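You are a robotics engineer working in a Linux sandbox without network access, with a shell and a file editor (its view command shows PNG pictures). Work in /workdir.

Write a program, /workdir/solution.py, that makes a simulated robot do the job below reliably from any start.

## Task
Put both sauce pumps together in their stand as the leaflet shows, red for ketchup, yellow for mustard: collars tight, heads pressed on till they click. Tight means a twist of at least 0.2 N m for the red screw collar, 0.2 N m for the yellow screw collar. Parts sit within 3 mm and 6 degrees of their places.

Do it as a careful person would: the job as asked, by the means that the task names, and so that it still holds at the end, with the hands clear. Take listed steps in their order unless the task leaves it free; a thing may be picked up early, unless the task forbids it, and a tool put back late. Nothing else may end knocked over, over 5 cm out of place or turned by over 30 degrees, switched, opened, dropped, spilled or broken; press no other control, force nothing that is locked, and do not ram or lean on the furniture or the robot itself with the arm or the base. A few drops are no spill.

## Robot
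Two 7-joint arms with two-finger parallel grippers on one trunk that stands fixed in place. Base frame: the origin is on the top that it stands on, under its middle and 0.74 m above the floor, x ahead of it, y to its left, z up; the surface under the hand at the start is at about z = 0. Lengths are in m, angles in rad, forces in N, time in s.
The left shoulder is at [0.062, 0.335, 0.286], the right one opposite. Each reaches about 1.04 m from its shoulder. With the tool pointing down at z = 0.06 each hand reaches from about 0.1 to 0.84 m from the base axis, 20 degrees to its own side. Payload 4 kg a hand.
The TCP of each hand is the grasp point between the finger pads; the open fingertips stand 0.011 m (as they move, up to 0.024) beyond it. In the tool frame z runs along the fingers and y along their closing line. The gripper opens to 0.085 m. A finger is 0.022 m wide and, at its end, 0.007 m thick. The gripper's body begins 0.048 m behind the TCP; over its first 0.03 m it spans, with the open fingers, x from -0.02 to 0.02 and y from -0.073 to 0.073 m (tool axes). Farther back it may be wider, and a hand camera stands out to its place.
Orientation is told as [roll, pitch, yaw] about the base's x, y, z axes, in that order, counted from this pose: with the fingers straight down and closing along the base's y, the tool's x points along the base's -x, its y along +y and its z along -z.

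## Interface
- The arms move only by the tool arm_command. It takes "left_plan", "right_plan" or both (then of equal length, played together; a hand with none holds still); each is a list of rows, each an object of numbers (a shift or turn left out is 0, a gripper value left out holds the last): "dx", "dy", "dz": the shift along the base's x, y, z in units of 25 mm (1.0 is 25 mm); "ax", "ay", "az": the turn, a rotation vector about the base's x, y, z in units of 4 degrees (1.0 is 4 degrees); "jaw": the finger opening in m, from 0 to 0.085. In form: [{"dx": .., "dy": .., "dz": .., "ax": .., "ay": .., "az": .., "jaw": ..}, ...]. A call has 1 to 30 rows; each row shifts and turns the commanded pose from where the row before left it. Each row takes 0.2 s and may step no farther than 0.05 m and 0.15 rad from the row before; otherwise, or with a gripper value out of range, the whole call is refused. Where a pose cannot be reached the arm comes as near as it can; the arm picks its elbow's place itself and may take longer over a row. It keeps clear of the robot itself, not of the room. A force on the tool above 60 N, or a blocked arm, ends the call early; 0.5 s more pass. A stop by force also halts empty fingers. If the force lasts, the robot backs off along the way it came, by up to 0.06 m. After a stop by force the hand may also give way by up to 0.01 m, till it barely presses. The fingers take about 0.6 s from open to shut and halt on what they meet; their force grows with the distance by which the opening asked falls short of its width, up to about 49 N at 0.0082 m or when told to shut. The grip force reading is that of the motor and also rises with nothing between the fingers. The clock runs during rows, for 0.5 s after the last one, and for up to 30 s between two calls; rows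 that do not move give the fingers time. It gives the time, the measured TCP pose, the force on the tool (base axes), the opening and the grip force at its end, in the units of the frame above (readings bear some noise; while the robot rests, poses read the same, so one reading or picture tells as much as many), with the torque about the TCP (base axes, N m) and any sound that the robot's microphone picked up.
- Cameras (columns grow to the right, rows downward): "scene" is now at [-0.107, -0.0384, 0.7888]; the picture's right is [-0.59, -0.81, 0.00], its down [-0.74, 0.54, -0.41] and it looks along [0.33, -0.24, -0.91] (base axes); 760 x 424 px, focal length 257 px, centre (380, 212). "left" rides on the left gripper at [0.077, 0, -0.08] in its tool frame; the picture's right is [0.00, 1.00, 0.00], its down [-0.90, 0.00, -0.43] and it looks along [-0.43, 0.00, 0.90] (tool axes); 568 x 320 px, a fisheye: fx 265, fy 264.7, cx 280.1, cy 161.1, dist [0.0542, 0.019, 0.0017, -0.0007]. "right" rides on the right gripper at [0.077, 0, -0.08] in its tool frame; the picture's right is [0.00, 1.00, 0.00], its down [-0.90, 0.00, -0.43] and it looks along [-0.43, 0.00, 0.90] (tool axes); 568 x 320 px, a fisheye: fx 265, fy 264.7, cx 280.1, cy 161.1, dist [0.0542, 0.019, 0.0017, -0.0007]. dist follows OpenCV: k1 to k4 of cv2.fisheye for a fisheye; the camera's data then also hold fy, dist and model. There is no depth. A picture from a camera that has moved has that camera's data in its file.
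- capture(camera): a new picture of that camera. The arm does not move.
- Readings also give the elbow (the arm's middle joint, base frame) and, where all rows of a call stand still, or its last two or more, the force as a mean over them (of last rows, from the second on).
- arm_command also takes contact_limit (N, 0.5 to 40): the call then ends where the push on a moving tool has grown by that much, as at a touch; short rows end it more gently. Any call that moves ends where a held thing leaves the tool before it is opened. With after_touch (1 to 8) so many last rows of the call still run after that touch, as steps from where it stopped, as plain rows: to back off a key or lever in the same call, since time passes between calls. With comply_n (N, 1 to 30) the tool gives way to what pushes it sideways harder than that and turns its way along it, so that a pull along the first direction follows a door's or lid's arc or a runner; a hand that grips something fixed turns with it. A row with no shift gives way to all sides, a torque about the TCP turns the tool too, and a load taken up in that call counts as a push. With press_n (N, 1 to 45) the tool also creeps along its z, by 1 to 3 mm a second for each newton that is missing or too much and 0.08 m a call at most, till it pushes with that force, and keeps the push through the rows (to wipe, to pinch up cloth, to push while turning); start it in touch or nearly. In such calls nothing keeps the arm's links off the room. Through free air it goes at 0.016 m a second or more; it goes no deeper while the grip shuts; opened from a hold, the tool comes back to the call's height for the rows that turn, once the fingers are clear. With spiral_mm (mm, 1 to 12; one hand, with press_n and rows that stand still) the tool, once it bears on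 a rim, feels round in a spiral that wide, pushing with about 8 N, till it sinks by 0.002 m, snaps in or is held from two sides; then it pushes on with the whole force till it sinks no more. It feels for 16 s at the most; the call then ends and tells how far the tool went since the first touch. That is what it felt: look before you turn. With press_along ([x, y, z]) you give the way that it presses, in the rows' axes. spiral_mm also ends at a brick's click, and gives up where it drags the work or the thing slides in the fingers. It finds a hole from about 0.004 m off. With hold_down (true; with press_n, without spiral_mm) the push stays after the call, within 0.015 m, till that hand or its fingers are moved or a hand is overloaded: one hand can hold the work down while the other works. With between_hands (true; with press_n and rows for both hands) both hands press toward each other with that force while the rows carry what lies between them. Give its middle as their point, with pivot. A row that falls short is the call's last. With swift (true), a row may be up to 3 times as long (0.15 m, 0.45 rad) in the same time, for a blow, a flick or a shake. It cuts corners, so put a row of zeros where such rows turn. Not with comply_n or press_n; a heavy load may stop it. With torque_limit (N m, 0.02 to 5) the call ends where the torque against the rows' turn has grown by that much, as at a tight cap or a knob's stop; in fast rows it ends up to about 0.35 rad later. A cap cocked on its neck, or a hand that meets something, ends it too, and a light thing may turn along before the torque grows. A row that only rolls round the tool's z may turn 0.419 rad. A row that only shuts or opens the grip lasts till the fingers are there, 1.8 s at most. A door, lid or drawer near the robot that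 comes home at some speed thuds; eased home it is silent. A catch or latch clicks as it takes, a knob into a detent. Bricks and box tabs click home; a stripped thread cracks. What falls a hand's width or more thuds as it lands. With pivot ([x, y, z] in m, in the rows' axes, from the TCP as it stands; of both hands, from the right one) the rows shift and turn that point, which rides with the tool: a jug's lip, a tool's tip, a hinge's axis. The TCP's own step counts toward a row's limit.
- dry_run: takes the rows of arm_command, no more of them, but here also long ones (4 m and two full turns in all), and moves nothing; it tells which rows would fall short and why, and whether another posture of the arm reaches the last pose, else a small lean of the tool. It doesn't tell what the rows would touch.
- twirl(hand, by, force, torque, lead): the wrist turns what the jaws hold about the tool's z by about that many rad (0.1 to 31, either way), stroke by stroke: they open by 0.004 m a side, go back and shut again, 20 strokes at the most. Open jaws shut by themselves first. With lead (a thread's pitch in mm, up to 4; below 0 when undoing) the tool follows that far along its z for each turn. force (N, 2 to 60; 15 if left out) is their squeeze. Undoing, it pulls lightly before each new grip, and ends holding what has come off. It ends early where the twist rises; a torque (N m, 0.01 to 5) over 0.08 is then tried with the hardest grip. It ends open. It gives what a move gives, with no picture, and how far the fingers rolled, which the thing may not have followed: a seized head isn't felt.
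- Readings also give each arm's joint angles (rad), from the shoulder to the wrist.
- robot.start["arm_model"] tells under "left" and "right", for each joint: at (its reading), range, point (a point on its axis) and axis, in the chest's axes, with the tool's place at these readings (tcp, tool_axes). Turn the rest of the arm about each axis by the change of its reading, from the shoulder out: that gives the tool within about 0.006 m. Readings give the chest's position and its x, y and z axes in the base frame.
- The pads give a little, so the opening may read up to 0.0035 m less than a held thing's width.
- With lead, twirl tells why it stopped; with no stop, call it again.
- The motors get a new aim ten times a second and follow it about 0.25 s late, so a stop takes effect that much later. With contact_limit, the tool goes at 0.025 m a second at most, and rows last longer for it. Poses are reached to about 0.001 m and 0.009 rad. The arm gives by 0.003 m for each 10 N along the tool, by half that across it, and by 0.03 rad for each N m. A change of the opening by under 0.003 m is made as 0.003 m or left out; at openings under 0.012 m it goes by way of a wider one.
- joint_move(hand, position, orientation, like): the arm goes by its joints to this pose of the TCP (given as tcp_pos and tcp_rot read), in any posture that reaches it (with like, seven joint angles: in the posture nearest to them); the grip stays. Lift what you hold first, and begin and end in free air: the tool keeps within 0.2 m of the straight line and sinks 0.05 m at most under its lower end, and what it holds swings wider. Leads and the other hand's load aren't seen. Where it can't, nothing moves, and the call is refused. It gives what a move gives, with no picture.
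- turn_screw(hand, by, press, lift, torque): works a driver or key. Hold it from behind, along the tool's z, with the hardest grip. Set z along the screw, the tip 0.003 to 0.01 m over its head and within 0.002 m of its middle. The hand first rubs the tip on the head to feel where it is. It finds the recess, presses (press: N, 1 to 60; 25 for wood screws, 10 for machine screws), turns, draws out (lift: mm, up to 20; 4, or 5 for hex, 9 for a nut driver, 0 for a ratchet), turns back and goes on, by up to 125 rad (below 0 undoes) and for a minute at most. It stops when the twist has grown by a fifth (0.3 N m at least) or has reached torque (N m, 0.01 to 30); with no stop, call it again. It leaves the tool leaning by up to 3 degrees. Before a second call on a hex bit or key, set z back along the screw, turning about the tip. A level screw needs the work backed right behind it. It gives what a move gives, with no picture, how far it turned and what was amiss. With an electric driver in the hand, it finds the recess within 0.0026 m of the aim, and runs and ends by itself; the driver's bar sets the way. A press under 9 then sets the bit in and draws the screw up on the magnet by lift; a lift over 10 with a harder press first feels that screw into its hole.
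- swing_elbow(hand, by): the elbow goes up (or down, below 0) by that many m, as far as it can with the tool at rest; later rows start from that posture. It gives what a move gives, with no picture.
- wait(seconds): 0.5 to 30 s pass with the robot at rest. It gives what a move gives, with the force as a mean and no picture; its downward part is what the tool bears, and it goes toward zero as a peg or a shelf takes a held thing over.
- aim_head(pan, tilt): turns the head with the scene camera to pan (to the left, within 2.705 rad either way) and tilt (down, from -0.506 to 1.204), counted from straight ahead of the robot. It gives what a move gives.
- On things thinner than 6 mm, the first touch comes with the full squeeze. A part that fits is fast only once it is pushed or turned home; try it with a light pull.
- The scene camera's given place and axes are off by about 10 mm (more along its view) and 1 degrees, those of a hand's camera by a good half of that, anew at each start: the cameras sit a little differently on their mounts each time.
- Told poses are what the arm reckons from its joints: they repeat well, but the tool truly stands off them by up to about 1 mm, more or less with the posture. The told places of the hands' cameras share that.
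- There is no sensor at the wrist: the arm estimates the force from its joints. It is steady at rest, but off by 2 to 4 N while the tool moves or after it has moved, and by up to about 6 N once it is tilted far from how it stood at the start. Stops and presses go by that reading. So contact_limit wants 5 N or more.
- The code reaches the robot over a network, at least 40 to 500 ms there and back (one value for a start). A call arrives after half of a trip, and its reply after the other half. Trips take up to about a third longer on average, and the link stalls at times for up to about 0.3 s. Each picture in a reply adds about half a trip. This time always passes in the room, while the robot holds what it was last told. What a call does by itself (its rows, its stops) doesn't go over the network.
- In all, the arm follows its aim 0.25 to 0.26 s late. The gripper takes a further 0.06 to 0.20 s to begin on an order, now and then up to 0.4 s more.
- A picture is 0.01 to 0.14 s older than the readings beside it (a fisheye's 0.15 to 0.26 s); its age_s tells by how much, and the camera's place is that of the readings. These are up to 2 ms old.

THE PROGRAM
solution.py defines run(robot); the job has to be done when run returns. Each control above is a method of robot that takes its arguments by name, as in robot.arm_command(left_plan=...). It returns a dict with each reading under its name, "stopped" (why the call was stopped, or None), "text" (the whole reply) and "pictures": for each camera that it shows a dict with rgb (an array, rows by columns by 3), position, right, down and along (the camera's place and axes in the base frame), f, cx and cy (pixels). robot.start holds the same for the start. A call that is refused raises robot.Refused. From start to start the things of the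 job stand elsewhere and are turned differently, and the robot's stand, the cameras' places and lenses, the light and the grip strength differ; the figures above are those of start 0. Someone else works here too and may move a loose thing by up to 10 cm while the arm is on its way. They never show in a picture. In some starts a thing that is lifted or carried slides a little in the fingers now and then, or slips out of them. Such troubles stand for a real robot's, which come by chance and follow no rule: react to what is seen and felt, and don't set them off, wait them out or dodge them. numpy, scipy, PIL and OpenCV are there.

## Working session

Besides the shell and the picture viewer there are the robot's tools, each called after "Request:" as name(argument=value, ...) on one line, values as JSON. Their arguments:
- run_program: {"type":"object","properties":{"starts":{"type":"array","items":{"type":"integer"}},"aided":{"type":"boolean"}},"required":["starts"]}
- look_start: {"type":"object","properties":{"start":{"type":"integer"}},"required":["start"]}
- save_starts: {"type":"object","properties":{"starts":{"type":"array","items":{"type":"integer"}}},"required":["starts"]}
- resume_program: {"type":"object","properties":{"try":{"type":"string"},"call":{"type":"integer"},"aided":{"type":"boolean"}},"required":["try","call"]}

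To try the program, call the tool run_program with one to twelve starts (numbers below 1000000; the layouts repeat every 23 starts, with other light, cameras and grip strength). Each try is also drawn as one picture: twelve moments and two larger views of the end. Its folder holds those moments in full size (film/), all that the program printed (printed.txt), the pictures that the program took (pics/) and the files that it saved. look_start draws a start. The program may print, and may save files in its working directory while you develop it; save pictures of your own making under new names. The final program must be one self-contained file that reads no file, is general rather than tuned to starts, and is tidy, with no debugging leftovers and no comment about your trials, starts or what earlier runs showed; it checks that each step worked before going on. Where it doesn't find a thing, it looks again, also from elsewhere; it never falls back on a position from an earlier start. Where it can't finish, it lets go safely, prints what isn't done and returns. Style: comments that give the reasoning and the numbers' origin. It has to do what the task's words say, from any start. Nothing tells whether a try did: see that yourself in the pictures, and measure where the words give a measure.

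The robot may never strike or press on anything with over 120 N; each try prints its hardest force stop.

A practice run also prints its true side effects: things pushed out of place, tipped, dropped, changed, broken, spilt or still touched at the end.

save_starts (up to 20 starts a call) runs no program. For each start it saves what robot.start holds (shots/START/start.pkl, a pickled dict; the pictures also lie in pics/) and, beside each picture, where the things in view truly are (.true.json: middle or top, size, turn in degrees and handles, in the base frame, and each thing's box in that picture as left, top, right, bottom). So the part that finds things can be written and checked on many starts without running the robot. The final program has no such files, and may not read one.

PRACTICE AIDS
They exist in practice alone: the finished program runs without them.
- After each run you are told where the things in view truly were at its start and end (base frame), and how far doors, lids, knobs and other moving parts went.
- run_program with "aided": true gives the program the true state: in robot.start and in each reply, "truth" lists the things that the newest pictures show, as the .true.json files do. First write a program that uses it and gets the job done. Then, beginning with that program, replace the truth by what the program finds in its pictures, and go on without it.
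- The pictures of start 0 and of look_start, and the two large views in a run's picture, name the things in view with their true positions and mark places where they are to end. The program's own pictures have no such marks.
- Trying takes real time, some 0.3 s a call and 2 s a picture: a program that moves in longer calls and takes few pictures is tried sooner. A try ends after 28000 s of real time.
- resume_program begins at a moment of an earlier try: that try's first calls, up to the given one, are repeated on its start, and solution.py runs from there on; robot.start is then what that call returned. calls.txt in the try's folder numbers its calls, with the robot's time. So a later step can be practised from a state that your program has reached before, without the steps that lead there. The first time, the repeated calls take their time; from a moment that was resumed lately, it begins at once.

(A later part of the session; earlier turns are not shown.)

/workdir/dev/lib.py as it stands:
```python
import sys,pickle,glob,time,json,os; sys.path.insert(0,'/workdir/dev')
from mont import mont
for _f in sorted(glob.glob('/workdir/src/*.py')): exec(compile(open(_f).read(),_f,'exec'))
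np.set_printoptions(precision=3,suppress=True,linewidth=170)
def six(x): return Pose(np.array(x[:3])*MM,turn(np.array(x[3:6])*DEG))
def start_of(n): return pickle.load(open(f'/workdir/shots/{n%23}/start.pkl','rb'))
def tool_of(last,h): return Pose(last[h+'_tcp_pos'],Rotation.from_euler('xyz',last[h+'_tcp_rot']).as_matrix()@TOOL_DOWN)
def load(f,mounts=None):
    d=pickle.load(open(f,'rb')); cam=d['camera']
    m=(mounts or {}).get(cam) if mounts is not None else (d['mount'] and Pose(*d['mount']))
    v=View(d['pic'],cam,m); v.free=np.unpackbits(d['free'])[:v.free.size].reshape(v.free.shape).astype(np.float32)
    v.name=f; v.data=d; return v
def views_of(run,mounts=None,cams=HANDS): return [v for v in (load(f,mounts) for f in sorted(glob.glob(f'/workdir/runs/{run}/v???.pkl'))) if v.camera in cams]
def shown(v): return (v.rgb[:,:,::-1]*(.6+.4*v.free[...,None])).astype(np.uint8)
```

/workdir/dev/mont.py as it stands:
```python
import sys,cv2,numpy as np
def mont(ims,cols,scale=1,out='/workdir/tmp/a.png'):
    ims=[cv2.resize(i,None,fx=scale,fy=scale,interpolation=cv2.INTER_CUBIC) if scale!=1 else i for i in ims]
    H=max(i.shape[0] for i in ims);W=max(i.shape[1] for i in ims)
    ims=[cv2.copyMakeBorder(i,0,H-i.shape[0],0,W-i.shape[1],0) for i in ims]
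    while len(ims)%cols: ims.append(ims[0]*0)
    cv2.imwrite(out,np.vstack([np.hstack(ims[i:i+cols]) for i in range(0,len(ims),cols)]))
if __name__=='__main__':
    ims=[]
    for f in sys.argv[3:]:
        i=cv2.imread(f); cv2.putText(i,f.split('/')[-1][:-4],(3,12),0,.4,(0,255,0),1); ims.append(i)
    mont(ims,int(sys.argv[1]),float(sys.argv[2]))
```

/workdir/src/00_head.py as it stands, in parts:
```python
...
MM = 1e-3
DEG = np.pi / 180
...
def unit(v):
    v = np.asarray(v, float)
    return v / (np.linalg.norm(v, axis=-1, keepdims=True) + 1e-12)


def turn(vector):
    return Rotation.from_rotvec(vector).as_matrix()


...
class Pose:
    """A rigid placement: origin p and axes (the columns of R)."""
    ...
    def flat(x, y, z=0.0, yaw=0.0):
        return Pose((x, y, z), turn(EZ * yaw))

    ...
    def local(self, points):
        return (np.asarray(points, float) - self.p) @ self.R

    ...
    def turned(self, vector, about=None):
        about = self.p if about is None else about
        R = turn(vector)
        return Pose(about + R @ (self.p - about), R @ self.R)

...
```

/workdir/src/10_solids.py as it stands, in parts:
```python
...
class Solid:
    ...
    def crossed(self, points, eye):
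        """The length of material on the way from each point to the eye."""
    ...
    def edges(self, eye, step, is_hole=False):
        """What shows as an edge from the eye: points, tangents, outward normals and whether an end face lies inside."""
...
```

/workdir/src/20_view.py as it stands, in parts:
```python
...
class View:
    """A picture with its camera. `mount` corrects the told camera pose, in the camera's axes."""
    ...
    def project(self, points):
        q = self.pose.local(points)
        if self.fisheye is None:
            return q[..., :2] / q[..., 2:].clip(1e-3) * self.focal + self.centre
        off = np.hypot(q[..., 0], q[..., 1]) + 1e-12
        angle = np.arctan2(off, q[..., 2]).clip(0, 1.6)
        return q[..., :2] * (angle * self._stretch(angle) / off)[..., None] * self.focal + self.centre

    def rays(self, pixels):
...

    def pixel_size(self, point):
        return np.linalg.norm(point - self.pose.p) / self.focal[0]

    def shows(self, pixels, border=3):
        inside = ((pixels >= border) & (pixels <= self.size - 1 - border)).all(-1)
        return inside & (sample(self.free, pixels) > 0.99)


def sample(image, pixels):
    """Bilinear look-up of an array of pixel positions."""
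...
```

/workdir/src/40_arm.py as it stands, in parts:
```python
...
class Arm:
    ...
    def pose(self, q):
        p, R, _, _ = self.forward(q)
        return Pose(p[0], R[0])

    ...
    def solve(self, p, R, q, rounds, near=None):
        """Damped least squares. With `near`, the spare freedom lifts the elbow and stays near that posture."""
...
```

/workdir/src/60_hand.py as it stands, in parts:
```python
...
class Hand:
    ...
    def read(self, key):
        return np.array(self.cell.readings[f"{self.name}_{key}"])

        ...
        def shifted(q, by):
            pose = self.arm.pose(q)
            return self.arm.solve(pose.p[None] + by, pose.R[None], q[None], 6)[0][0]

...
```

Request:
run_program(starts=[35,37,38,39,40,41,42,43,44,45], aided=true)

```text
start 35: the program ran to its end; ended at 97 s after 58 calls; force stops 0; side effects: none; picture: runs/015_start35/film.png
truly, at the start (base frame, m): sauce jar middle [0.208, -0.357, 0.05], turned -152.0 degrees; red jar lid middle [0.589, -0.53, 0.013], turned 160.0 degrees; pump barrel middle [0.586, -0.387, 0.057], turned 49.0 degrees; valve ball middle [0.413, -0.242, 0.027], turned 86.0 degrees; pump spring middle [0.421, -0.432, 0.02], turned -87.0 degrees; red plunger middle [0.317, -0.077, 0.033], turned -74.0 degrees; sauce jar middle [0.319, 0.356, 0.05], turned -4.0 degrees; yellow jar lid middle [0.569, 0.403, 0.013], turned 142.0 degrees; pump barrel middle [0.354, 0.167, 0.057], turned -23.0 degrees; valve ball middle [0.532, 0.128, 0.027], turned 96.0 degrees; pump spring middle [0.445, 0.272, 0.009], turned 7.0 degrees; yellow plunger middle [0.334, 0.072, 0.033], turned -68.0 degrees; red screw collar middle [0.331, -0.156, 0.012], turned -116.0 degrees; red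 pump head middle [0.557, -0.288, 0.015], turned 121.0 degrees; yellow screw collar middle [0.462, -0.097, 0.018], turned 123.0 degrees; yellow pump head middle [0.62, 0.097, 0.015], turned 27.0 degrees
truly, at the end (base frame, m): sauce jar middle [0.208, -0.357, 0.05], turned -152.0 degrees; red jar lid middle [0.589, -0.53, 0.013], turned 160.0 degrees; pump barrel middle [0.586, -0.387, 0.057], turned 49.0 degrees; valve ball middle [0.413, -0.242, 0.027], turned 86.0 degrees; pump spring middle [0.421, -0.432, 0.02], turned -87.0 degrees; red plunger middle [0.317, -0.077, 0.033], turned -74.0 degrees; sauce jar middle [0.319, 0.356, 0.05], turned -4.0 degrees; yellow jar lid middle [0.569, 0.403, 0.013], turned 142.0 degrees; pump barrel middle [0.354, 0.167, 0.057], turned -23.0 degrees; valve ball middle [0.532, 0.128, 0.027], turned 96.0 degrees; pump spring middle [0.445, 0.272, 0.009], turned 7.0 degrees; yellow plunger middle [0.334, 0.072, 0.033], turned -68.0 degrees; red screw collar middle [0.331, -0.156, 0.012], turned -116.0 degrees; red pump head middle [0.557, -0.288, 0.015], turned 121.0 degrees; yellow screw collar middle [0.462, -0.097, 0.018], turned 123.0 degrees; yellow pump head middle [0.62, 0.097, 0.015], turned 27.0 degrees
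96.9

start 37: the program ran to its end; ended at 95 s after 60 calls; force stops 0; side effects: none; picture: runs/015_start37/film.png
truly, at the start (base frame, m): sauce jar middle [0.667, -0.245, 0.05], turned 145.0 degrees; red jar lid middle [0.777, -0.153, 0.013], turned -63.0 degrees; pump barrel middle [0.336, -0.147, 0.057], turned 40.0 degrees; valve ball middle [0.539, -0.095, 0.027], turned 144.0 degrees; pump spring middle [0.498, -0.224, 0.02], turned -156.0 degrees; red plunger middle [0.438, -0.325, 0.033], turned 73.0 degrees; sauce jar middle [0.359, 0.237, 0.05], turned 156.0 degrees; yellow jar lid middle [0.219, 0.359, 0.013], turned 147.0 degrees; pump barrel middle [0.429, 0.011, 0.063], turned 115.0 degrees; valve ball middle [0.258, 0.14, 0.027], turned 148.0 degrees; pump spring middle [0.491, 0.094, 0.02], turned -95.0 degrees; yellow plunger middle [0.407, 0.329, 0.033], turned -79.0 degrees; red screw collar middle [0.872, -0.266, 0.012], turned 164.0 degrees; red pump head middle [0.666, -0.061, 0.015], turned -9.0 degrees; yellow screw collar middle [0.274, -0.03, 0.012], turned -94.0 degrees; yellow pump head middle [0.428, 0.157, 0.015], turned -19.0 degrees
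truly, at the end (base frame, m): sauce jar middle [0.667, -0.245, 0.05], turned 145.0 degrees; red jar lid middle [0.777, -0.153, 0.013], turned -63.0 degrees; pump barrel middle [0.336, -0.147, 0.057], turned 40.0 degrees; valve ball middle [0.539, -0.095, 0.027], turned 144.0 degrees; pump spring middle [0.498, -0.224, 0.02], turned -156.0 degrees; red plunger middle [0.438, -0.325, 0.033], turned 73.0 degrees; sauce jar middle [0.359, 0.237, 0.05], turned 156.0 degrees; yellow jar lid middle [0.219, 0.359, 0.013], turned 147.0 degrees; pump barrel middle [0.429, 0.011, 0.063], turned 115.0 degrees; pump spring middle [0.491, 0.094, 0.02], turned -95.0 degrees; yellow plunger middle [0.407, 0.329, 0.033], turned -79.0 degrees; red screw collar middle [0.872, -0.266, 0.012], turned 164.0 degrees; red pump head middle [0.666, -0.061, 0.015], turned -9.0 degrees; yellow screw collar middle [0.274, -0.03, 0.012], turned -94.0 degrees; yellow pump head middle [0.428, 0.157, 0.015], turned -19.0 degrees
94.5

start 38: the program ran to its end; ended at 87 s after 60 calls; force stops 0; side effects: none; picture: runs/015_start38/film.png
truly, at the start (base frame, m): sauce jar middle [0.747, -0.413, 0.05], turned 3.0 degrees; red jar lid middle [0.923, -0.347, 0.013], turned -142.0 degrees; pump barrel middle [0.824, -0.168, 0.057], turned -114.0 degrees; valve ball middle [0.608, -0.236, 0.027], turned 115.0 degrees; pump spring middle [0.593, -0.11, 0.026], turned 42.0 degrees; red plunger middle [0.789, -0.11, 0.033], turned -112.0 degrees; sauce jar middle [0.112, 0.175, 0.05], turned -11.0 degrees; yellow jar lid middle [0.392, 0.246, 0.013], turned -10.0 degrees; pump barrel middle [0.496, 0.174, 0.057], turned -134.0 degrees; valve ball middle [0.341,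 0.11, 0.027], turned 137.0 degrees; pump spring middle [0.243, -0.018, 0.02], turned -143.0 degrees; yellow plunger middle [0.556, 0.033, 0.033], turned 103.0 degrees; red screw collar middle [0.459, -0.211, 0.012], turned 148.0 degrees; red pump head middle [0.712, -0.056, 0.015], turned -180.0 degrees; yellow screw collar middle [0.192, 0.259, 0.012], turned -176.0 degrees; yellow pump head middle [0.267, 0.333, 0.015], turned 43.0 degrees
truly, at the end (base frame, m): sauce jar middle [0.747, -0.413, 0.05], turned 3.0 degrees; red jar lid middle [0.923, -0.347, 0.013], turned -142.0 degrees; pump barrel middle [0.824, -0.168, 0.057], turned -114.0 degrees; valve ball middle [0.608, -0.236, 0.027], turned 115.0 degrees; pump spring middle [0.593, -0.11, 0.026], turned 42.0 degrees; red plunger middle [0.789, -0.11, 0.033], turned -112.0 degrees; sauce jar middle [0.112, 0.175, 0.05], turned -11.0 degrees; yellow jar lid middle [0.392, 0.246, 0.013], turned -10.0 degrees; pump barrel middle [0.496, 0.174, 0.057], turned -134.0 degrees; pump spring middle [0.243, -0.018, 0.02], turned -143.0 degrees; yellow plunger middle [0.556, 0.033, 0.033], turned 103.0 degrees; red screw collar middle [0.459, -0.211, 0.012], turned 148.0 degrees; red pump head middle [0.712, -0.056, 0.015], turned -180.0 degrees; yellow screw collar middle [0.192, 0.259, 0.012], turned -176.0 degrees; yellow pump head middle [0.267, 0.333, 0.015], turned 43.0 degrees
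86.7

start 39: the program ran to its end; ended at 111 s after 60 calls; force stops 0; side effects: none; picture: runs/015_start39/film.png
truly, at the start (base frame, m): sauce jar middle [0.696, -0.433, 0.05], turned 65.0 degrees; red jar lid middle [0.859, -0.194, 0.013], turned 107.0 degrees; pump barrel middle [0.648, -0.046, 0.057], turned 148.0 degrees; pump spring middle [0.47, -0.337, 0.02], turned -15.0 degrees; red plunger middle [0.597, -0.011, 0.008], turned 136.0 degrees; sauce jar middle [0.075, 0.158, 0.05], turned 39.0 degrees; yellow jar lid middle [0.315, 0.25, 0.013], turned 12.0 degrees; pump barrel middle [0.549, -0.162, 0.063], turned 47.0 degrees; valve ball middle [0.314, 0.016, 0.027], turned 133.0 degrees; pump spring middle [0.316, 0.412, 0.02], turned -173.0 degrees; yellow plunger middle [0.418, -0.151, 0.033], turned 29.0 degrees; red screw collar middle [0.46, -0.247, 0.012], turned 19.0 degrees; red pump head middle [0.735, -0.084, 0.015], turned -19.0 degrees; yellow screw collar middle [0.448, 0.068, 0.015], turned -38.0 degrees; yellow pump head middle [0.478, 0.165, 0.015], turned 0.0 degrees; leaflet middle [0.231, -0.237, 0.133], turned 136.0 degrees
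truly, at the end (base frame, m): sauce jar middle [0.696, -0.433, 0.05], turned 65.0 degrees; red jar lid middle [0.859, -0.194, 0.013], turned 107.0 degrees; pump barrel middle [0.648, -0.046, 0.057], turned 148.0 degrees; valve ball middle [0.681, -0.194, 0.027], turned 145.0 degrees; pump spring middle [0.47, -0.337, 0.02], turned -15.0 degrees; red plunger middle [0.597, -0.011, 0.008], turned 136.0 degrees; sauce jar middle [0.075, 0.158, 0.05], turned 39.0 degrees; yellow jar lid middle [0.315, 0.25, 0.013], turned 12.0 degrees; pump barrel middle [0.549, -0.162, 0.063], turned 47.0 degrees; valve ball middle [0.314, 0.016, 0.027], turned 133.0 degrees; pump spring middle [0.316, 0.412, 0.02], turned -173.0 degrees; yellow plunger middle [0.418, -0.151, 0.033], turned 29.0 degrees; red screw collar middle [0.46, -0.247, 0.012], turned 19.0 degrees; red pump head middle [0.735, -0.084, 0.015], turned -19.0 degrees; yellow screw collar middle [0.448, 0.068, 0.015], turned -38.0 degrees; yellow pump head middle [0.478, 0.165, 0.015], turned 0.0 degrees
110.5

start 40: the program ran to its end; ended at 109 s after 60 calls; force stops 0; side effects: none; picture: runs/015_start40/film.png
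truly, at the start (base frame, m): sauce jar middle [0.746, -0.494, 0.05], turned 157.0 degrees; red jar lid middle [0.857, -0.318, 0.013], turned -132.0 degrees; pump barrel middle [0.684, -0.134, 0.057], turned -50.0 degrees; pump spring middle [0.458, -0.164, 0.02], turned 130.0 degrees; red plunger middle [0.522, -0.416, 0.033], turned -5.0 degrees; sauce jar middle [0.403, 0.181, 0.05], turned 58.0 degrees; yellow jar lid middle [0.281, 0.272, 0.013], turned 3.0 degrees; pump barrel middle [0.184, 0.198, 0.057], turned -108.0 degrees; valve ball middle [0.37, 0.025, 0.027], turned 134.0 degrees; pump spring middle [0.166, 0.355, 0.02], turned 148.0 degrees; yellow plunger middle [0.349, -0.149, 0.033], turned 34.0 degrees; red screw collar middle [0.768, -0.34, 0.012], turned -168.0 degrees; red pump head middle [0.803, -0.182, 0.015], turned 11.0 degrees; yellow screw collar middle [0.158, 0.066, 0.012], turned 123.0 degrees; yellow pump head middle [0.663, -0.036, 0.015], turned -138.0 degrees; drying board middle [0.629, -0.241, 0.02], turned 127.0 degrees
truly, at the end (base frame, m): sauce jar middle [0.746, -0.494, 0.05], turned 157.0 degrees; red jar lid middle [0.857, -0.318, 0.013], turned -132.0 degrees; pump barrel middle [0.684, -0.134, 0.057], turned -50.0 degrees; valve ball middle [0.622, -0.183, 0.027], turned 127.0 degrees; pump spring middle [0.458, -0.164, 0.02], turned 130.0 degrees; red plunger middle [0.522, -0.416, 0.033], turned -5.0 degrees; sauce jar middle [0.403, 0.181, 0.05], turned 58.0 degrees; yellow jar lid middle [0.281, 0.272, 0.013], turned 3.0 degrees; pump barrel middle [0.184, 0.198, 0.057], turned -108.0 degrees; valve ball middle [0.37, 0.025, 0.027], turned 134.0 degrees; pump spring middle [0.166, 0.355, 0.02], turned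 148.0 degrees; yellow plunger middle [0.349, -0.149, 0.033], turned 34.0 degrees; red screw collar middle [0.768, -0.34, 0.012], turned -168.0 degrees; red pump head middle [0.803, -0.182, 0.015], turned 11.0 degrees; yellow screw collar middle [0.158, 0.066, 0.012], turned 123.0 degrees; yellow pump head middle [0.663, -0.036, 0.015], turned -138.0 degrees
108.0

start 41: the program ran to its end; ended at 83 s after 60 calls; force stops 0; side effects: none; picture: runs/015_start41/film.png
truly, at the start (base frame, m): sauce jar middle [0.812, -0.369, 0.05], turned 180.0 degrees; red jar lid middle [0.701, 0.0, 0.013], turned 58.0 degrees; pump barrel middle [0.649, -0.427, 0.057], turned 7.0 degrees; valve ball middle [0.66, -0.164, 0.027], turned 133.0 degrees; pump spring middle [0.79, -0.088, 0.02], turned -78.0 degrees; red plunger middle [0.465, -0.211, 0.033], turned 76.0 degrees; sauce jar middle [0.365, 0.297, 0.05], turned -114.0 degrees; yellow jar lid middle [0.174, 0.261, 0.013], turned 143.0 degrees; pump barrel middle [0.375, -0.133, 0.057], turned -35.0 degrees; valve ball middle [0.375, 0.128, 0.027], turned 168.0 degrees; pump spring middle [0.481, -0.034, 0.026], turned -62.0 degrees; yellow plunger middle [0.466, 0.161, 0.033], turned 76.0 degrees; red screw collar middle [0.63, -0.054, 0.012], turned -76.0 degrees; red pump head middle [0.539, -0.416, 0.015], turned -31.0 degrees; yellow screw collar middle [0.231, -0.001, 0.012], turned 30.0 degrees; yellow pump head middle [0.565, 0.123, 0.015], turned -80.0 degrees
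truly, at the end (base frame, m): sauce jar middle [0.812, -0.369, 0.05], turned 180.0 degrees; red jar lid middle [0.701, 0.0, 0.013], turned 58.0 degrees; pump barrel middle [0.649, -0.427, 0.057], turned 7.0 degrees; valve ball middle [0.66, -0.164, 0.027], turned 133.0 degrees; pump spring middle [0.79, -0.088, 0.02], turned -78.0 degrees; red plunger middle [0.465, -0.211, 0.033], turned 76.0 degrees; sauce jar middle [0.365, 0.297, 0.05], turned -114.0 degrees; yellow jar lid middle [0.174, 0.261, 0.013], turned 143.0 degrees; pump barrel middle [0.375, -0.133, 0.057], turned -35.0 degrees; pump spring middle [0.481, -0.034, 0.026], turned -62.0 degrees; yellow plunger middle [0.466, 0.161, 0.033], turned 76.0 degrees; red screw collar middle [0.63, -0.054, 0.012], turned -76.0 degrees; red pump head middle [0.539, -0.416, 0.015], turned -31.0 degrees; yellow screw collar middle [0.231, -0.001, 0.012], turned 30.0 degrees; yellow pump head middle [0.565, 0.123, 0.015], turned -80.0 degrees
82.7

start 42: the program ran to its end; ended at 86 s after 58 calls; force stops 0; side effects: none; picture: runs/015_start42/film.png
truly, at the start (base frame, m): sauce jar middle [0.719, -0.49, 0.05], turned -124.0 degrees; red jar lid middle [0.872, -0.367, 0.013], turned -67.0 degrees; pump barrel middle [0.406, 0.021, 0.057], turned 158.0 degrees; pump spring middle [0.856, -0.268, 0.02], turned -34.0 degrees; red plunger middle [0.603, -0.372, 0.033], turned 68.0 degrees; sauce jar middle [0.426, 0.185, 0.05], turned -160.0 degrees; yellow jar lid middle [0.286, 0.267, 0.013], turned 44.0 degrees; pump barrel middle [0.552, 0.056, 0.057], turned -73.0 degrees; valve ball middle [0.35, 0.06, 0.027], turned 135.0 degrees; pump spring middle [0.449, 0.275, 0.02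], turned 14.0 degrees; yellow plunger middle [0.475, 0.092, 0.033], turned 102.0 degrees; red screw collar middle [0.648, -0.04, 0.012], turned -96.0 degrees; red pump head middle [0.747, -0.136, 0.015], turned -3.0 degrees; yellow screw collar middle [0.229, 0.041, 0.018], turned -70.0 degrees; yellow pump head middle [0.127, 0.15, 0.015], turned 128.0 degrees; leaflet middle [0.266, -0.254, 0.133], turned 127.0 degrees
truly, at the end (base frame, m): sauce jar middle [0.719, -0.49, 0.05], turned -124.0 degrees; red jar lid middle [0.872, -0.367, 0.013], turned -67.0 degrees; pump barrel middle [0.406, 0.021, 0.057], turned 158.0 degrees; valve ball middle [0.604, -0.179, 0.027], turned 141.0 degrees; pump spring middle [0.856, -0.268, 0.02], turned -34.0 degrees; red plunger middle [0.603, -0.372, 0.033], turned 68.0 degrees; sauce jar middle [0.426, 0.185, 0.05], turned -160.0 degrees; yellow jar lid middle [0.286, 0.267, 0.013], turned 44.0 degrees; pump barrel middle [0.552, 0.056, 0.057], turned -73.0 degrees; valve ball middle [0.35, 0.06, 0.027], turned 135.0 degrees; pump spring middle [0.449, 0.275, 0.02], turned 14.0 degrees; yellow plunger middle [0.475, 0.092, 0.033], turned 102.0 degrees; red screw collar middle [0.648, -0.04, 0.012], turned -96.0 degrees; red pump head middle [0.747, -0.136, 0.015], turned -3.0 degrees; yellow screw collar middle [0.229, 0.041, 0.018], turned -70.0 degrees; yellow pump head middle [0.127, 0.15, 0.015], turned 128.0 degrees
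85.9

start 43: the program ran to its end; ended at 113 s after 61 calls; force stops 0; side effects: none; picture: runs/015_start43/film.png
truly, at the start (base frame, m): sauce jar middle [1.016, 0.037, 0.05], turned 108.0 degrees; red jar lid middle [1.031, 0.203, 0.013], turned -168.0 degrees; pump barrel middle [0.637, 0.017, 0.057], turned -149.0 degrees; pump spring middle [0.714, 0.229, 0.02], turned 74.0 degrees; red plunger middle [0.728, 0.286, 0.033], turned -115.0 degrees; sauce jar middle [0.119, 0.057, 0.05], turned -174.0 degrees; yellow jar lid middle [0.202, 0.33, 0.013], turned 144.0 degrees; pump barrel middle [0.367, -0.019, 0.057], turned -54.0 degrees; valve ball middle [0.328, 0.154, 0.027], turned 147.0 degrees; pump spring middle [0.078, 0.212, 0.02], turned -52.0 degrees; yellow plunger middle [0.393, 0.214, 0.033], turned 0.0 degrees; red screw collar middle [0.684, 0.119, 0.015], turned -167.0 degrees; red pump head middle [0.558, 0.031, 0.015], turned -154.0 degrees; yellow screw collar middle [0.403, 0.312, 0.012], turned -103.0 degrees; yellow pump head middle [0.529, 0.265, 0.015], turned 123.0 degrees; drying board middle [0.27, 0.157, 0.02], turned 147.0 degrees
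truly, at the end (base frame, m): sauce jar middle [1.016, 0.037, 0.05], turned 108.0 degrees; red jar lid middle [1.031, 0.203, 0.013], turned -168.0 degrees; pump barrel middle [0.637, 0.017, 0.057], turned -149.0 degrees; valve ball middle [0.802, 0.185, 0.027], turned 169.0 degrees; pump spring middle [0.714, 0.229, 0.02], turned 74.0 degrees; red plunger middle [0.728, 0.286, 0.033], turned -115.0 degrees; sauce jar middle [0.119, 0.057, 0.05], turned -174.0 degrees; yellow jar lid middle [0.202, 0.33, 0.013], turned 144.0 degrees; pump barrel middle [0.367, -0.019, 0.057], turned -54.0 degrees; pump spring middle [0.078, 0.212, 0.02], turned -52.0 degrees; yellow plunger middle [0.393, 0.214, 0.033], turned 0.0 degrees; red screw collar middle [0.684, 0.119, 0.015], turned -167.0 degrees; red pump head middle [0.558, 0.031, 0.015], turned -154.0 degrees; yellow screw collar middle [0.403, 0.312, 0.012], turned -103.0 degrees; yellow pump head middle [0.529, 0.265, 0.015], turned 123.0 degrees
112.1

start 44: the program ran to its end; ended at 82 s after 59 calls; force stops 0; side effects: none; picture: runs/015_start44/film.png
truly, at the start (base frame, m): sauce jar middle [0.826, -0.383, 0.05], turned -6.0 degrees; red jar lid middle [0.871, -0.225, 0.013], turned -127.0 degrees; pump barrel middle [0.83, -0.137, 0.057], turned -137.0 degrees; valve ball middle [0.601, -0.237, 0.027], turned 136.0 degrees; pump spring middle [0.468, -0.211, 0.02], turned 139.0 degrees; red plunger middle [0.492, -0.256, 0.033], turned 151.0 degrees; sauce jar middle [0.453, 0.141, 0.05], turned 56.0 degrees; yellow jar lid middle [0.299, 0.268, 0.013], turned 140.0 degrees; pump barrel middle [0.672, -0.129, 0.057], turned 62.0 degrees; valve ball middle [0.354, 0.056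, 0.027], turned 137.0 degrees; pump spring middle [0.418, -0.183, 0.02], turned 103.0 degrees; yellow plunger middle [0.578, 0.127, 0.033], turned -37.0 degrees; red screw collar middle [0.739, -0.099, 0.012], turned -5.0 degrees; red pump head middle [0.574, -0.493, 0.015], turned 26.0 degrees; yellow screw collar middle [0.366, -0.141, 0.012], turned 82.0 degrees; yellow pump head middle [0.532, 0.055, 0.015], turned 101.0 degrees
truly, at the end (base frame, m): sauce jar middle [0.826, -0.383, 0.05], turned -6.0 degrees; red jar lid middle [0.871, -0.225, 0.013], turned -127.0 degrees; pump barrel middle [0.83, -0.137, 0.057], turned -137.0 degrees; valve ball middle [0.601, -0.237, 0.027], turned 136.0 degrees; pump spring middle [0.468, -0.211, 0.02], turned 139.0 degrees; red plunger middle [0.492, -0.256, 0.033], turned 151.0 degrees; sauce jar middle [0.453, 0.141, 0.05], turned 56.0 degrees; yellow jar lid middle [0.299, 0.268, 0.013], turned 140.0 degrees; pump barrel middle [0.672, -0.129, 0.057], turned 62.0 degrees; pump spring middle [0.418, -0.183, 0.02], turned 103.0 degrees; yellow plunger middle [0.578, 0.127, 0.033], turned -37.0 degrees; red screw collar middle [0.739, -0.099, 0.012], turned -5.0 degrees; red pump head middle [0.574, -0.493, 0.015], turned 26.0 degrees; yellow screw collar middle [0.366, -0.141, 0.012], turned 82.0 degrees; yellow pump head middle [0.532, 0.055, 0.015], turned 101.0 degrees
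81.8

start 45: the program ran to its end; ended at 87 s after 59 calls; force stops 0; side effects: none; picture: runs/015_start45/film.png
truly, at the start (base frame, m): sauce jar middle [0.843, -0.345, 0.05], turned 121.0 degrees; red jar lid middle [0.926, -0.259, 0.013], turned 39.0 degrees; pump barrel middle [0.548, -0.212, 0.057], turned -157.0 degrees; valve ball middle [0.635, -0.221, 0.027], turned 142.0 degrees; pump spring middle [0.689, -0.092, 0.02], turned 86.0 degrees; red plunger middle [0.465, -0.114, 0.039], turned -162.0 degrees; sauce jar middle [0.069, 0.203, 0.05], turned 38.0 degrees; yellow jar lid middle [0.512, 0.131, 0.013], turned -84.0 degrees; pump barrel middle [0.384, -0.169, 0.057], turned -69.0 degrees; valve ball middle [0.352, 0.079, 0.027], turned 130.0 degrees; pump spring middle [0.323, 0.219, 0.02], turned -69.0 degrees; yellow plunger middle [0.303, -0.049, 0.033], turned -1.0 degrees; red screw collar middle [0.746, -0.126, 0.012], turned 6.0 degrees; red pump head middle [0.602, -0.371, 0.015], turned 48.0 degrees; yellow screw collar middle [0.246, -0.01, 0.012], turned -137.0 degrees; yellow pump head middle [0.583, -0.005, 0.015], turned 76.0 degrees
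truly, at the end (base frame, m): sauce jar middle [0.843, -0.345, 0.05], turned 121.0 degrees; red jar lid middle [0.926, -0.259, 0.013], turned 39.0 degrees; pump barrel middle [0.548, -0.212, 0.057], turned -157.0 degrees; valve ball middle [0.635, -0.221, 0.027], turned 142.0 degrees; pump spring middle [0.689, -0.092, 0.02], turned 86.0 degrees; red plunger middle [0.465, -0.114, 0.039], turned -162.0 degrees; sauce jar middle [0.069, 0.203, 0.05], turned 38.0 degrees; yellow jar lid middle [0.512, 0.131, 0.013], turned -84.0 degrees; pump barrel middle [0.384, -0.169, 0.057], turned -69.0 degrees; valve ball middle [0.352, 0.079, 0.027], turned 130.0 degrees; pump spring middle [0.323, 0.219, 0.02], turned -69.0 degrees; yellow plunger middle [0.303, -0.049, 0.033], turned -1.0 degrees; red screw collar middle [0.746, -0.126, 0.012], turned 6.0 degrees; red pump head middle [0.602, -0.371, 0.015], turned 48.0 degrees; yellow screw collar middle [0.246, -0.01, 0.012], turned -137.0 degrees; yellow pump head middle [0.583, -0.005, 0.015], turned 76.0 degrees
86.3
```

```bash
cd /workdir; grep -l TROUBLE runs/01[345]*/printed.txt; du -sh runs; df -h . | tail -1
```

```text
702M	runs
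/dev/vda        252G  2.2G   79G   3% /
```

```bash
cd /workdir
cat > src/50_fit.py <<'E'


# ---------------------------------------------------------------- fitting shapes to the edges in pictures

CHROMA = {"red": np.array([1.0, -1.0, 0.0]), "yellow": np.array([0.3, 0.7, -1.0]), "blue": np.array([-1.0, 0.0, 1.0])}


def has_colour(rgb, colour):
    """Ratios of the channels, which hold in light and in shade."""
    r, g, b = np.moveaxis(np.asarray(rgb, np.float32) + 4, -1, 0)
    if colour == "red":
        return (r > 1.45 * g) & (g < 1.45 * b) & (r > g + 14)
    if colour == "yellow":
        return (g > 1.45 * b) & (r > g) & (r < 1.7 * g) & (g > b + 14)
    if colour == "blue":
        return (b > 1.2 * r) & (g > 1.1 * r)
    return ~(has_colour(rgb, "red") | has_colour(rgb, "yellow"))


def visible_edges(thing, view, others):
    """A thing's edge points that the view shows: points, pixels, outward picture normals, and two flags.

    `lit`: an end face lies inside the edge. `inner`: the thing itself lies outside it, too.
    """
    eye, size = view.pose.p, view.pixel_size(thing.middle)
    step = MM * round(min(max(2.5 * size, thing.kind.radius / 25), 0.012) / MM + 0.5)
    found = [solid.edges(thing.pose.local(eye), step) for solid in thing.kind.solids]
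    points, tangents, normals, lit = map(np.concatenate, zip(*found))
    points, tangents, normals = thing.pose(points), tangents @ thing.pose.R.T, normals @ thing.pose.R.T
    pixels = view.project(points)
    keep = np.flatnonzero(view.shows(pixels))
    if len(keep):
        sight = unit(thing.middle - eye)
        for other in [thing, *others]:
            offset = other.middle - eye
            if np.linalg.norm(np.cross(offset, sight)) < other.kind.radius + 1.5 * thing.kind.radius:
                keep = keep[other.crossed(points[keep], eye) < 0.0004]
    points, pixels = points[keep], pixels[keep]
    across = unit(view.project(points + 1e-4 * tangents[keep]) - pixels)[:, ::-1] * [-1, 1]
    across *= np.sign(((view.project(points + 1e-3 * normals[keep]) - pixels) * across).sum(1) + 1e-9)[:, None]
    inner = thing.crossed(eye + 2 * view.rays(pixels + 1.5 * across), eye) > 0
    return points, pixels, across, lit[keep], inner


def find_edges(view, colour, pixels, across, lit, inner, reach):
    """Search up to `reach` pixels along each normal. Returns the offset of the edge and its clarity, 0 to 1."""
    offsets = np.arange(-reach - 2.5, reach + 2.6, 0.5)
    along = across[:, ::-1] * [-1, 1]
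    line = pixels[:, None] + offsets[:, None] * across[:, None]
    image = view.glitter if colour == "wire" else view.smooth
    left, right = sample(image, line + along[:, None]), sample(image, line - along[:, None])
    profile = (left + right) / 2
    fall = profile[:, 2:-4] - profile[:, 4:-2]  # inside less outside, a pixel apart
    strength = np.linalg.norm(fall, axis=2) / np.sqrt(3)
    allowed = has_colour(profile[:, :-6], colour)
    if colour in CHROMA:
        # A coloured outline is where the colour ends; shadows beside it have none.
        strength = np.where(inner[:, None], strength, (fall @ CHROMA[colour]).clip(0) + 0.25 * strength)
        allowed &= has_colour(profile[:, 6:], colour) | ~inner[:, None]
    else:
        # The light comes from above, so the top of a thin wall is brighter than what lies beside it.
        allowed &= (fall.sum(2) > 0) | ~(lit | (colour == "wire"))[:, None]
    before, middle, after = strength[:, :-2], strength[:, 1:-1], strength[:, 2:]
    offsets = offsets[4:-4]
    merit = np.sqrt(middle) * np.exp(-(1.3 * offsets / reach) ** 2)
    merit *= (middle > before) & (middle >= after) & allowed[:, 1:-1]
    best = np.arange(len(pixels)), merit.argmax(1)
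    before, middle, after = before[best], middle[best], after[best]
    sideways = np.linalg.norm((left - right)[:, 4:-4][best], axis=1) / np.sqrt(12)
    clarity = ((middle - 2.5) / 5).clip(0, 1) * (1.5 - 2 * sideways / (middle + 1e-6)).clip(0, 1) * (merit[best] > 0)
    return offsets[best[1]] + (0.25 * (before - after) / (before - 2 * middle + after - 1e-6)).clip(-0.3, 0.3), clarity


def match(thing, view, others, reach):
    """Edge points, how their picture offsets change as they shift, the offsets found, and their clarity."""
    points, pixels, across, lit, inner = visible_edges(thing, view, others)
    if not len(points):
        return points, points, np.zeros(0), np.zeros(0)
    gradient = ((view.project(points[:, None] + 1e-5 * np.eye(3)) - pixels[:, None]) * across[:, None]).sum(2) / 1e-5
    return points, gradient, *find_edges(view, thing.colour, pixels, across, lit, inner, reach)


def support(thing, views, others=()):
    """The share of a thing's visible edges that the pictures bear out, and the number of those edge points."""
    found = total = 0.0
    for view in views:
        _, _, offsets, clarity = match(thing, view, others, 2)
        slack = 0.8 + 0.0007 / view.pixel_size(thing.middle)  # the models are good to about 0.7 mm
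        found, total = found + (clarity * np.exp(-(offsets / slack) ** 4)).sum(), total + len(offsets)
    return found / (total + 5), total


def spread(xy=0.0, z=0.0, tilt=0.0, yaw=0.0):
    """How far a pose may be off, in mm and degrees, as shifts and turns."""
    return np.array([xy * MM, xy * MM, z * MM, tilt * DEG, tilt * DEG, yaw * DEG]) + 1e-7


VIEW_SPREAD = spread(0.3, 0.3, 0.06, 0.06)  # a told pose is off by up to 1 mm, by posture


def fit(groups, views, others=(), reaches=(4, 2.5, 1.5, 1.5), mounts=None):
    """Gauss-Newton on edge offsets. Moves each group of things, given as (things, spread[, axes]), as one body.

    With `mounts` (camera name: spread) the cameras' mounts are fitted as well.
    """
    mounts = mounts or {}
    spreads = np.concatenate([group[1] for group in groups] + [VIEW_SPREAD] * len(views) + list(mounts.values()))
    blocks = np.arange(len(spreads)).reshape(-1, 6)
    moved = np.zeros(len(spreads))
    everything = [thing for group in groups for thing in group[0]] + list(others)
    for reach in reaches:
        normal, right = np.diag(spreads ** -2.0), -moved * spreads ** -2.0
        frames = [Pose(group[0][0].middle, group[2] if len(group) > 2 else None) for group in groups]
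        for (g, group), (v, view) in itertools.product(enumerate(groups), enumerate(views)):
            for thing in group[0]:
                if not view.faces(thing):
                    continue
                rest = [other for other in everything if other is not thing]
                points, gradient, offsets, clarity = match(thing, view, rest, reach)
                by_thing, by_camera = (np.hstack([gradient @ f.R, np.cross(points - f.p, gradient) @ f.R])
                                       for f in (frames[g], view.pose))
                columns, parts = [g, len(groups) + v], [by_thing, -by_camera]
                if view.camera in mounts:
                    columns.append(len(groups) + len(views) + list(mounts).index(view.camera))
                    parts.append(-by_camera)
                jacobian, index = np.hstack(parts), blocks[columns].ravel()
                jitter = moved[blocks[len(groups) + v]]
                weight = clarity / (1 + ((offsets + by_camera @ jitter) / (0.3 * reach)) ** 2)
                weight *= (thing.colour != "wire") * 1.5 + 0.5  # an edge is good to 0.7 px, a coil's to twice that
                normal[np.ix_(index, index)] += jacobian.T @ (weight[:, None] * jacobian)
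                right[index] += jacobian.T @ (weight * (offsets + by_camera @ jitter))
        step = spreads * np.linalg.solve(normal * np.outer(spreads, spreads), right * spreads)
        moved += step
        for group, frame, block in zip(groups, frames, step[blocks]):
            for thing in group[0]:
                thing.pose = thing.pose.turned(frame.R @ block[3:], frame.p).shifted(frame.R @ block[:3])
        for camera, block in zip(mounts, step[blocks[len(groups) + len(views):]]):
            for view in views:
                if view.camera == camera:
                    view.pose = view.pose @ Pose(block[:3], turn(block[3:]))
E
python3 - <<'E'
s=open('/workdir/src/20_view.py').read()
s=s.replace('''    def pixel_size(self''','''    @functools.cached_property
    def glitter(self):
        """How busy the picture is: a coil of bright wire has no outline, but it stands out in this."""
        grey = self.smooth.mean(2)
        busy = cv2.GaussianBlur(np.abs(grey - cv2.GaussianBlur(grey, (0, 0), 1.5)), (0, 0), 1.5)
        return np.dstack([40 * np.sqrt(busy)] * 3)

    def faces(self, thing):
        """Whether a thing may be in the picture."""
        q = self.pose.local(thing.middle)
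        border = 1.3 * self.focal[0] * thing.kind.radius / np.linalg.norm(q)
        return q[2] > 0 and (np.abs(self.project(thing.middle) - self.size / 2) < self.size / 2 + border).all()

    def pixel_size(self''')
open('/workdir/src/20_view.py','w').write(s)
E
cat > tmp/t.py <<'E'
exec(open('dev/lib.py').read())
M3={'right':six([-.95,-.38,-7.33,.93,.08,.73]),'left':six([6.07,.88,-1.09,-.19,-.01,-.14])}
def old(f,cam):
    d=pickle.load(open(f,'rb')); return View(d['pic'],cam,M3[cam])
def rect(v,pose,z,w,h,s=.25):
    g=np.stack(np.meshgrid(np.arange(-w/2,w/2,s),np.arange(h/2,-h/2,-s)),-1)*MM
    im=sample(v.rgb,v.project(pose(np.dstack([g,np.full(g.shape[:2],z*MM)]))))[:,:,::-1].copy()
    for x in range(-80,81,20): cv2.line(im,(int((x+w/2)/s),0),(int((x+w/2)/s),12),(0,0,255)); cv2.putText(im,str(x),(int((x+w/2)/s),24),0,.4,(0,0,255))
    for y in range(-60,61,20): cv2.line(im,(0,int((h/2-y)/s)),(12,int((h/2-y)/s)),(0,0,255)); cv2.putText(im,str(y),(14,int((h/2-y)/s)+4),0,.4,(0,0,255))
    return im
B=Pose.flat(.384,-.178,0,81*DEG)
vs=[old('runs/007_start3/ball0.pkl','right'),old('runs/007_start3/ball_pre.pkl','right')]
print([B.local(v.pose.p) for v in vs], B.local([.422,-.134,0]))
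mont([rect(v,B,z,190,140,.33) for v in vs for z in (10,28,40)],3,1)
E
ls runs/007_start3/*.pkl | xargs -n1 basename | tr '\n' ' '; python3 tmp/t.py
```

```text
ball0.pkl ball_held.pkl ball_post.pkl ball_pre.pkl barrel0.pkl barrel1.pkl barrel2.pkl barrel_held.pkl barrel_post.pkl barrel_pre.pkl collar0.pkl collar1.pkl collar2.pkl collar_held.pkl collar_post.pkl collar_pre.pkl head0.pkl head1.pkl head2.pkl head_held.pkl head_post.pkl head_pre.pkl jar1.pkl jar_held.pkl jar_post.pkl jar_pre.pkl lid0.pkl lid1.pkl lid2.pkl lid_held.pkl lid_post.pkl lid_pre.pkl plunger0.pkl plunger1.pkl plunger2.pkl plunger_held.pkl plunger_post.pkl plunger_pre.pkl spring0.pkl spring2.pkl spring_held.pkl spring_post.pkl spring_pre.pkl [array([ 0.272, -0.094,  0.296]), array([0.048, 0.051, 0.173])] [ 0.049 -0.031  0.   ]
```

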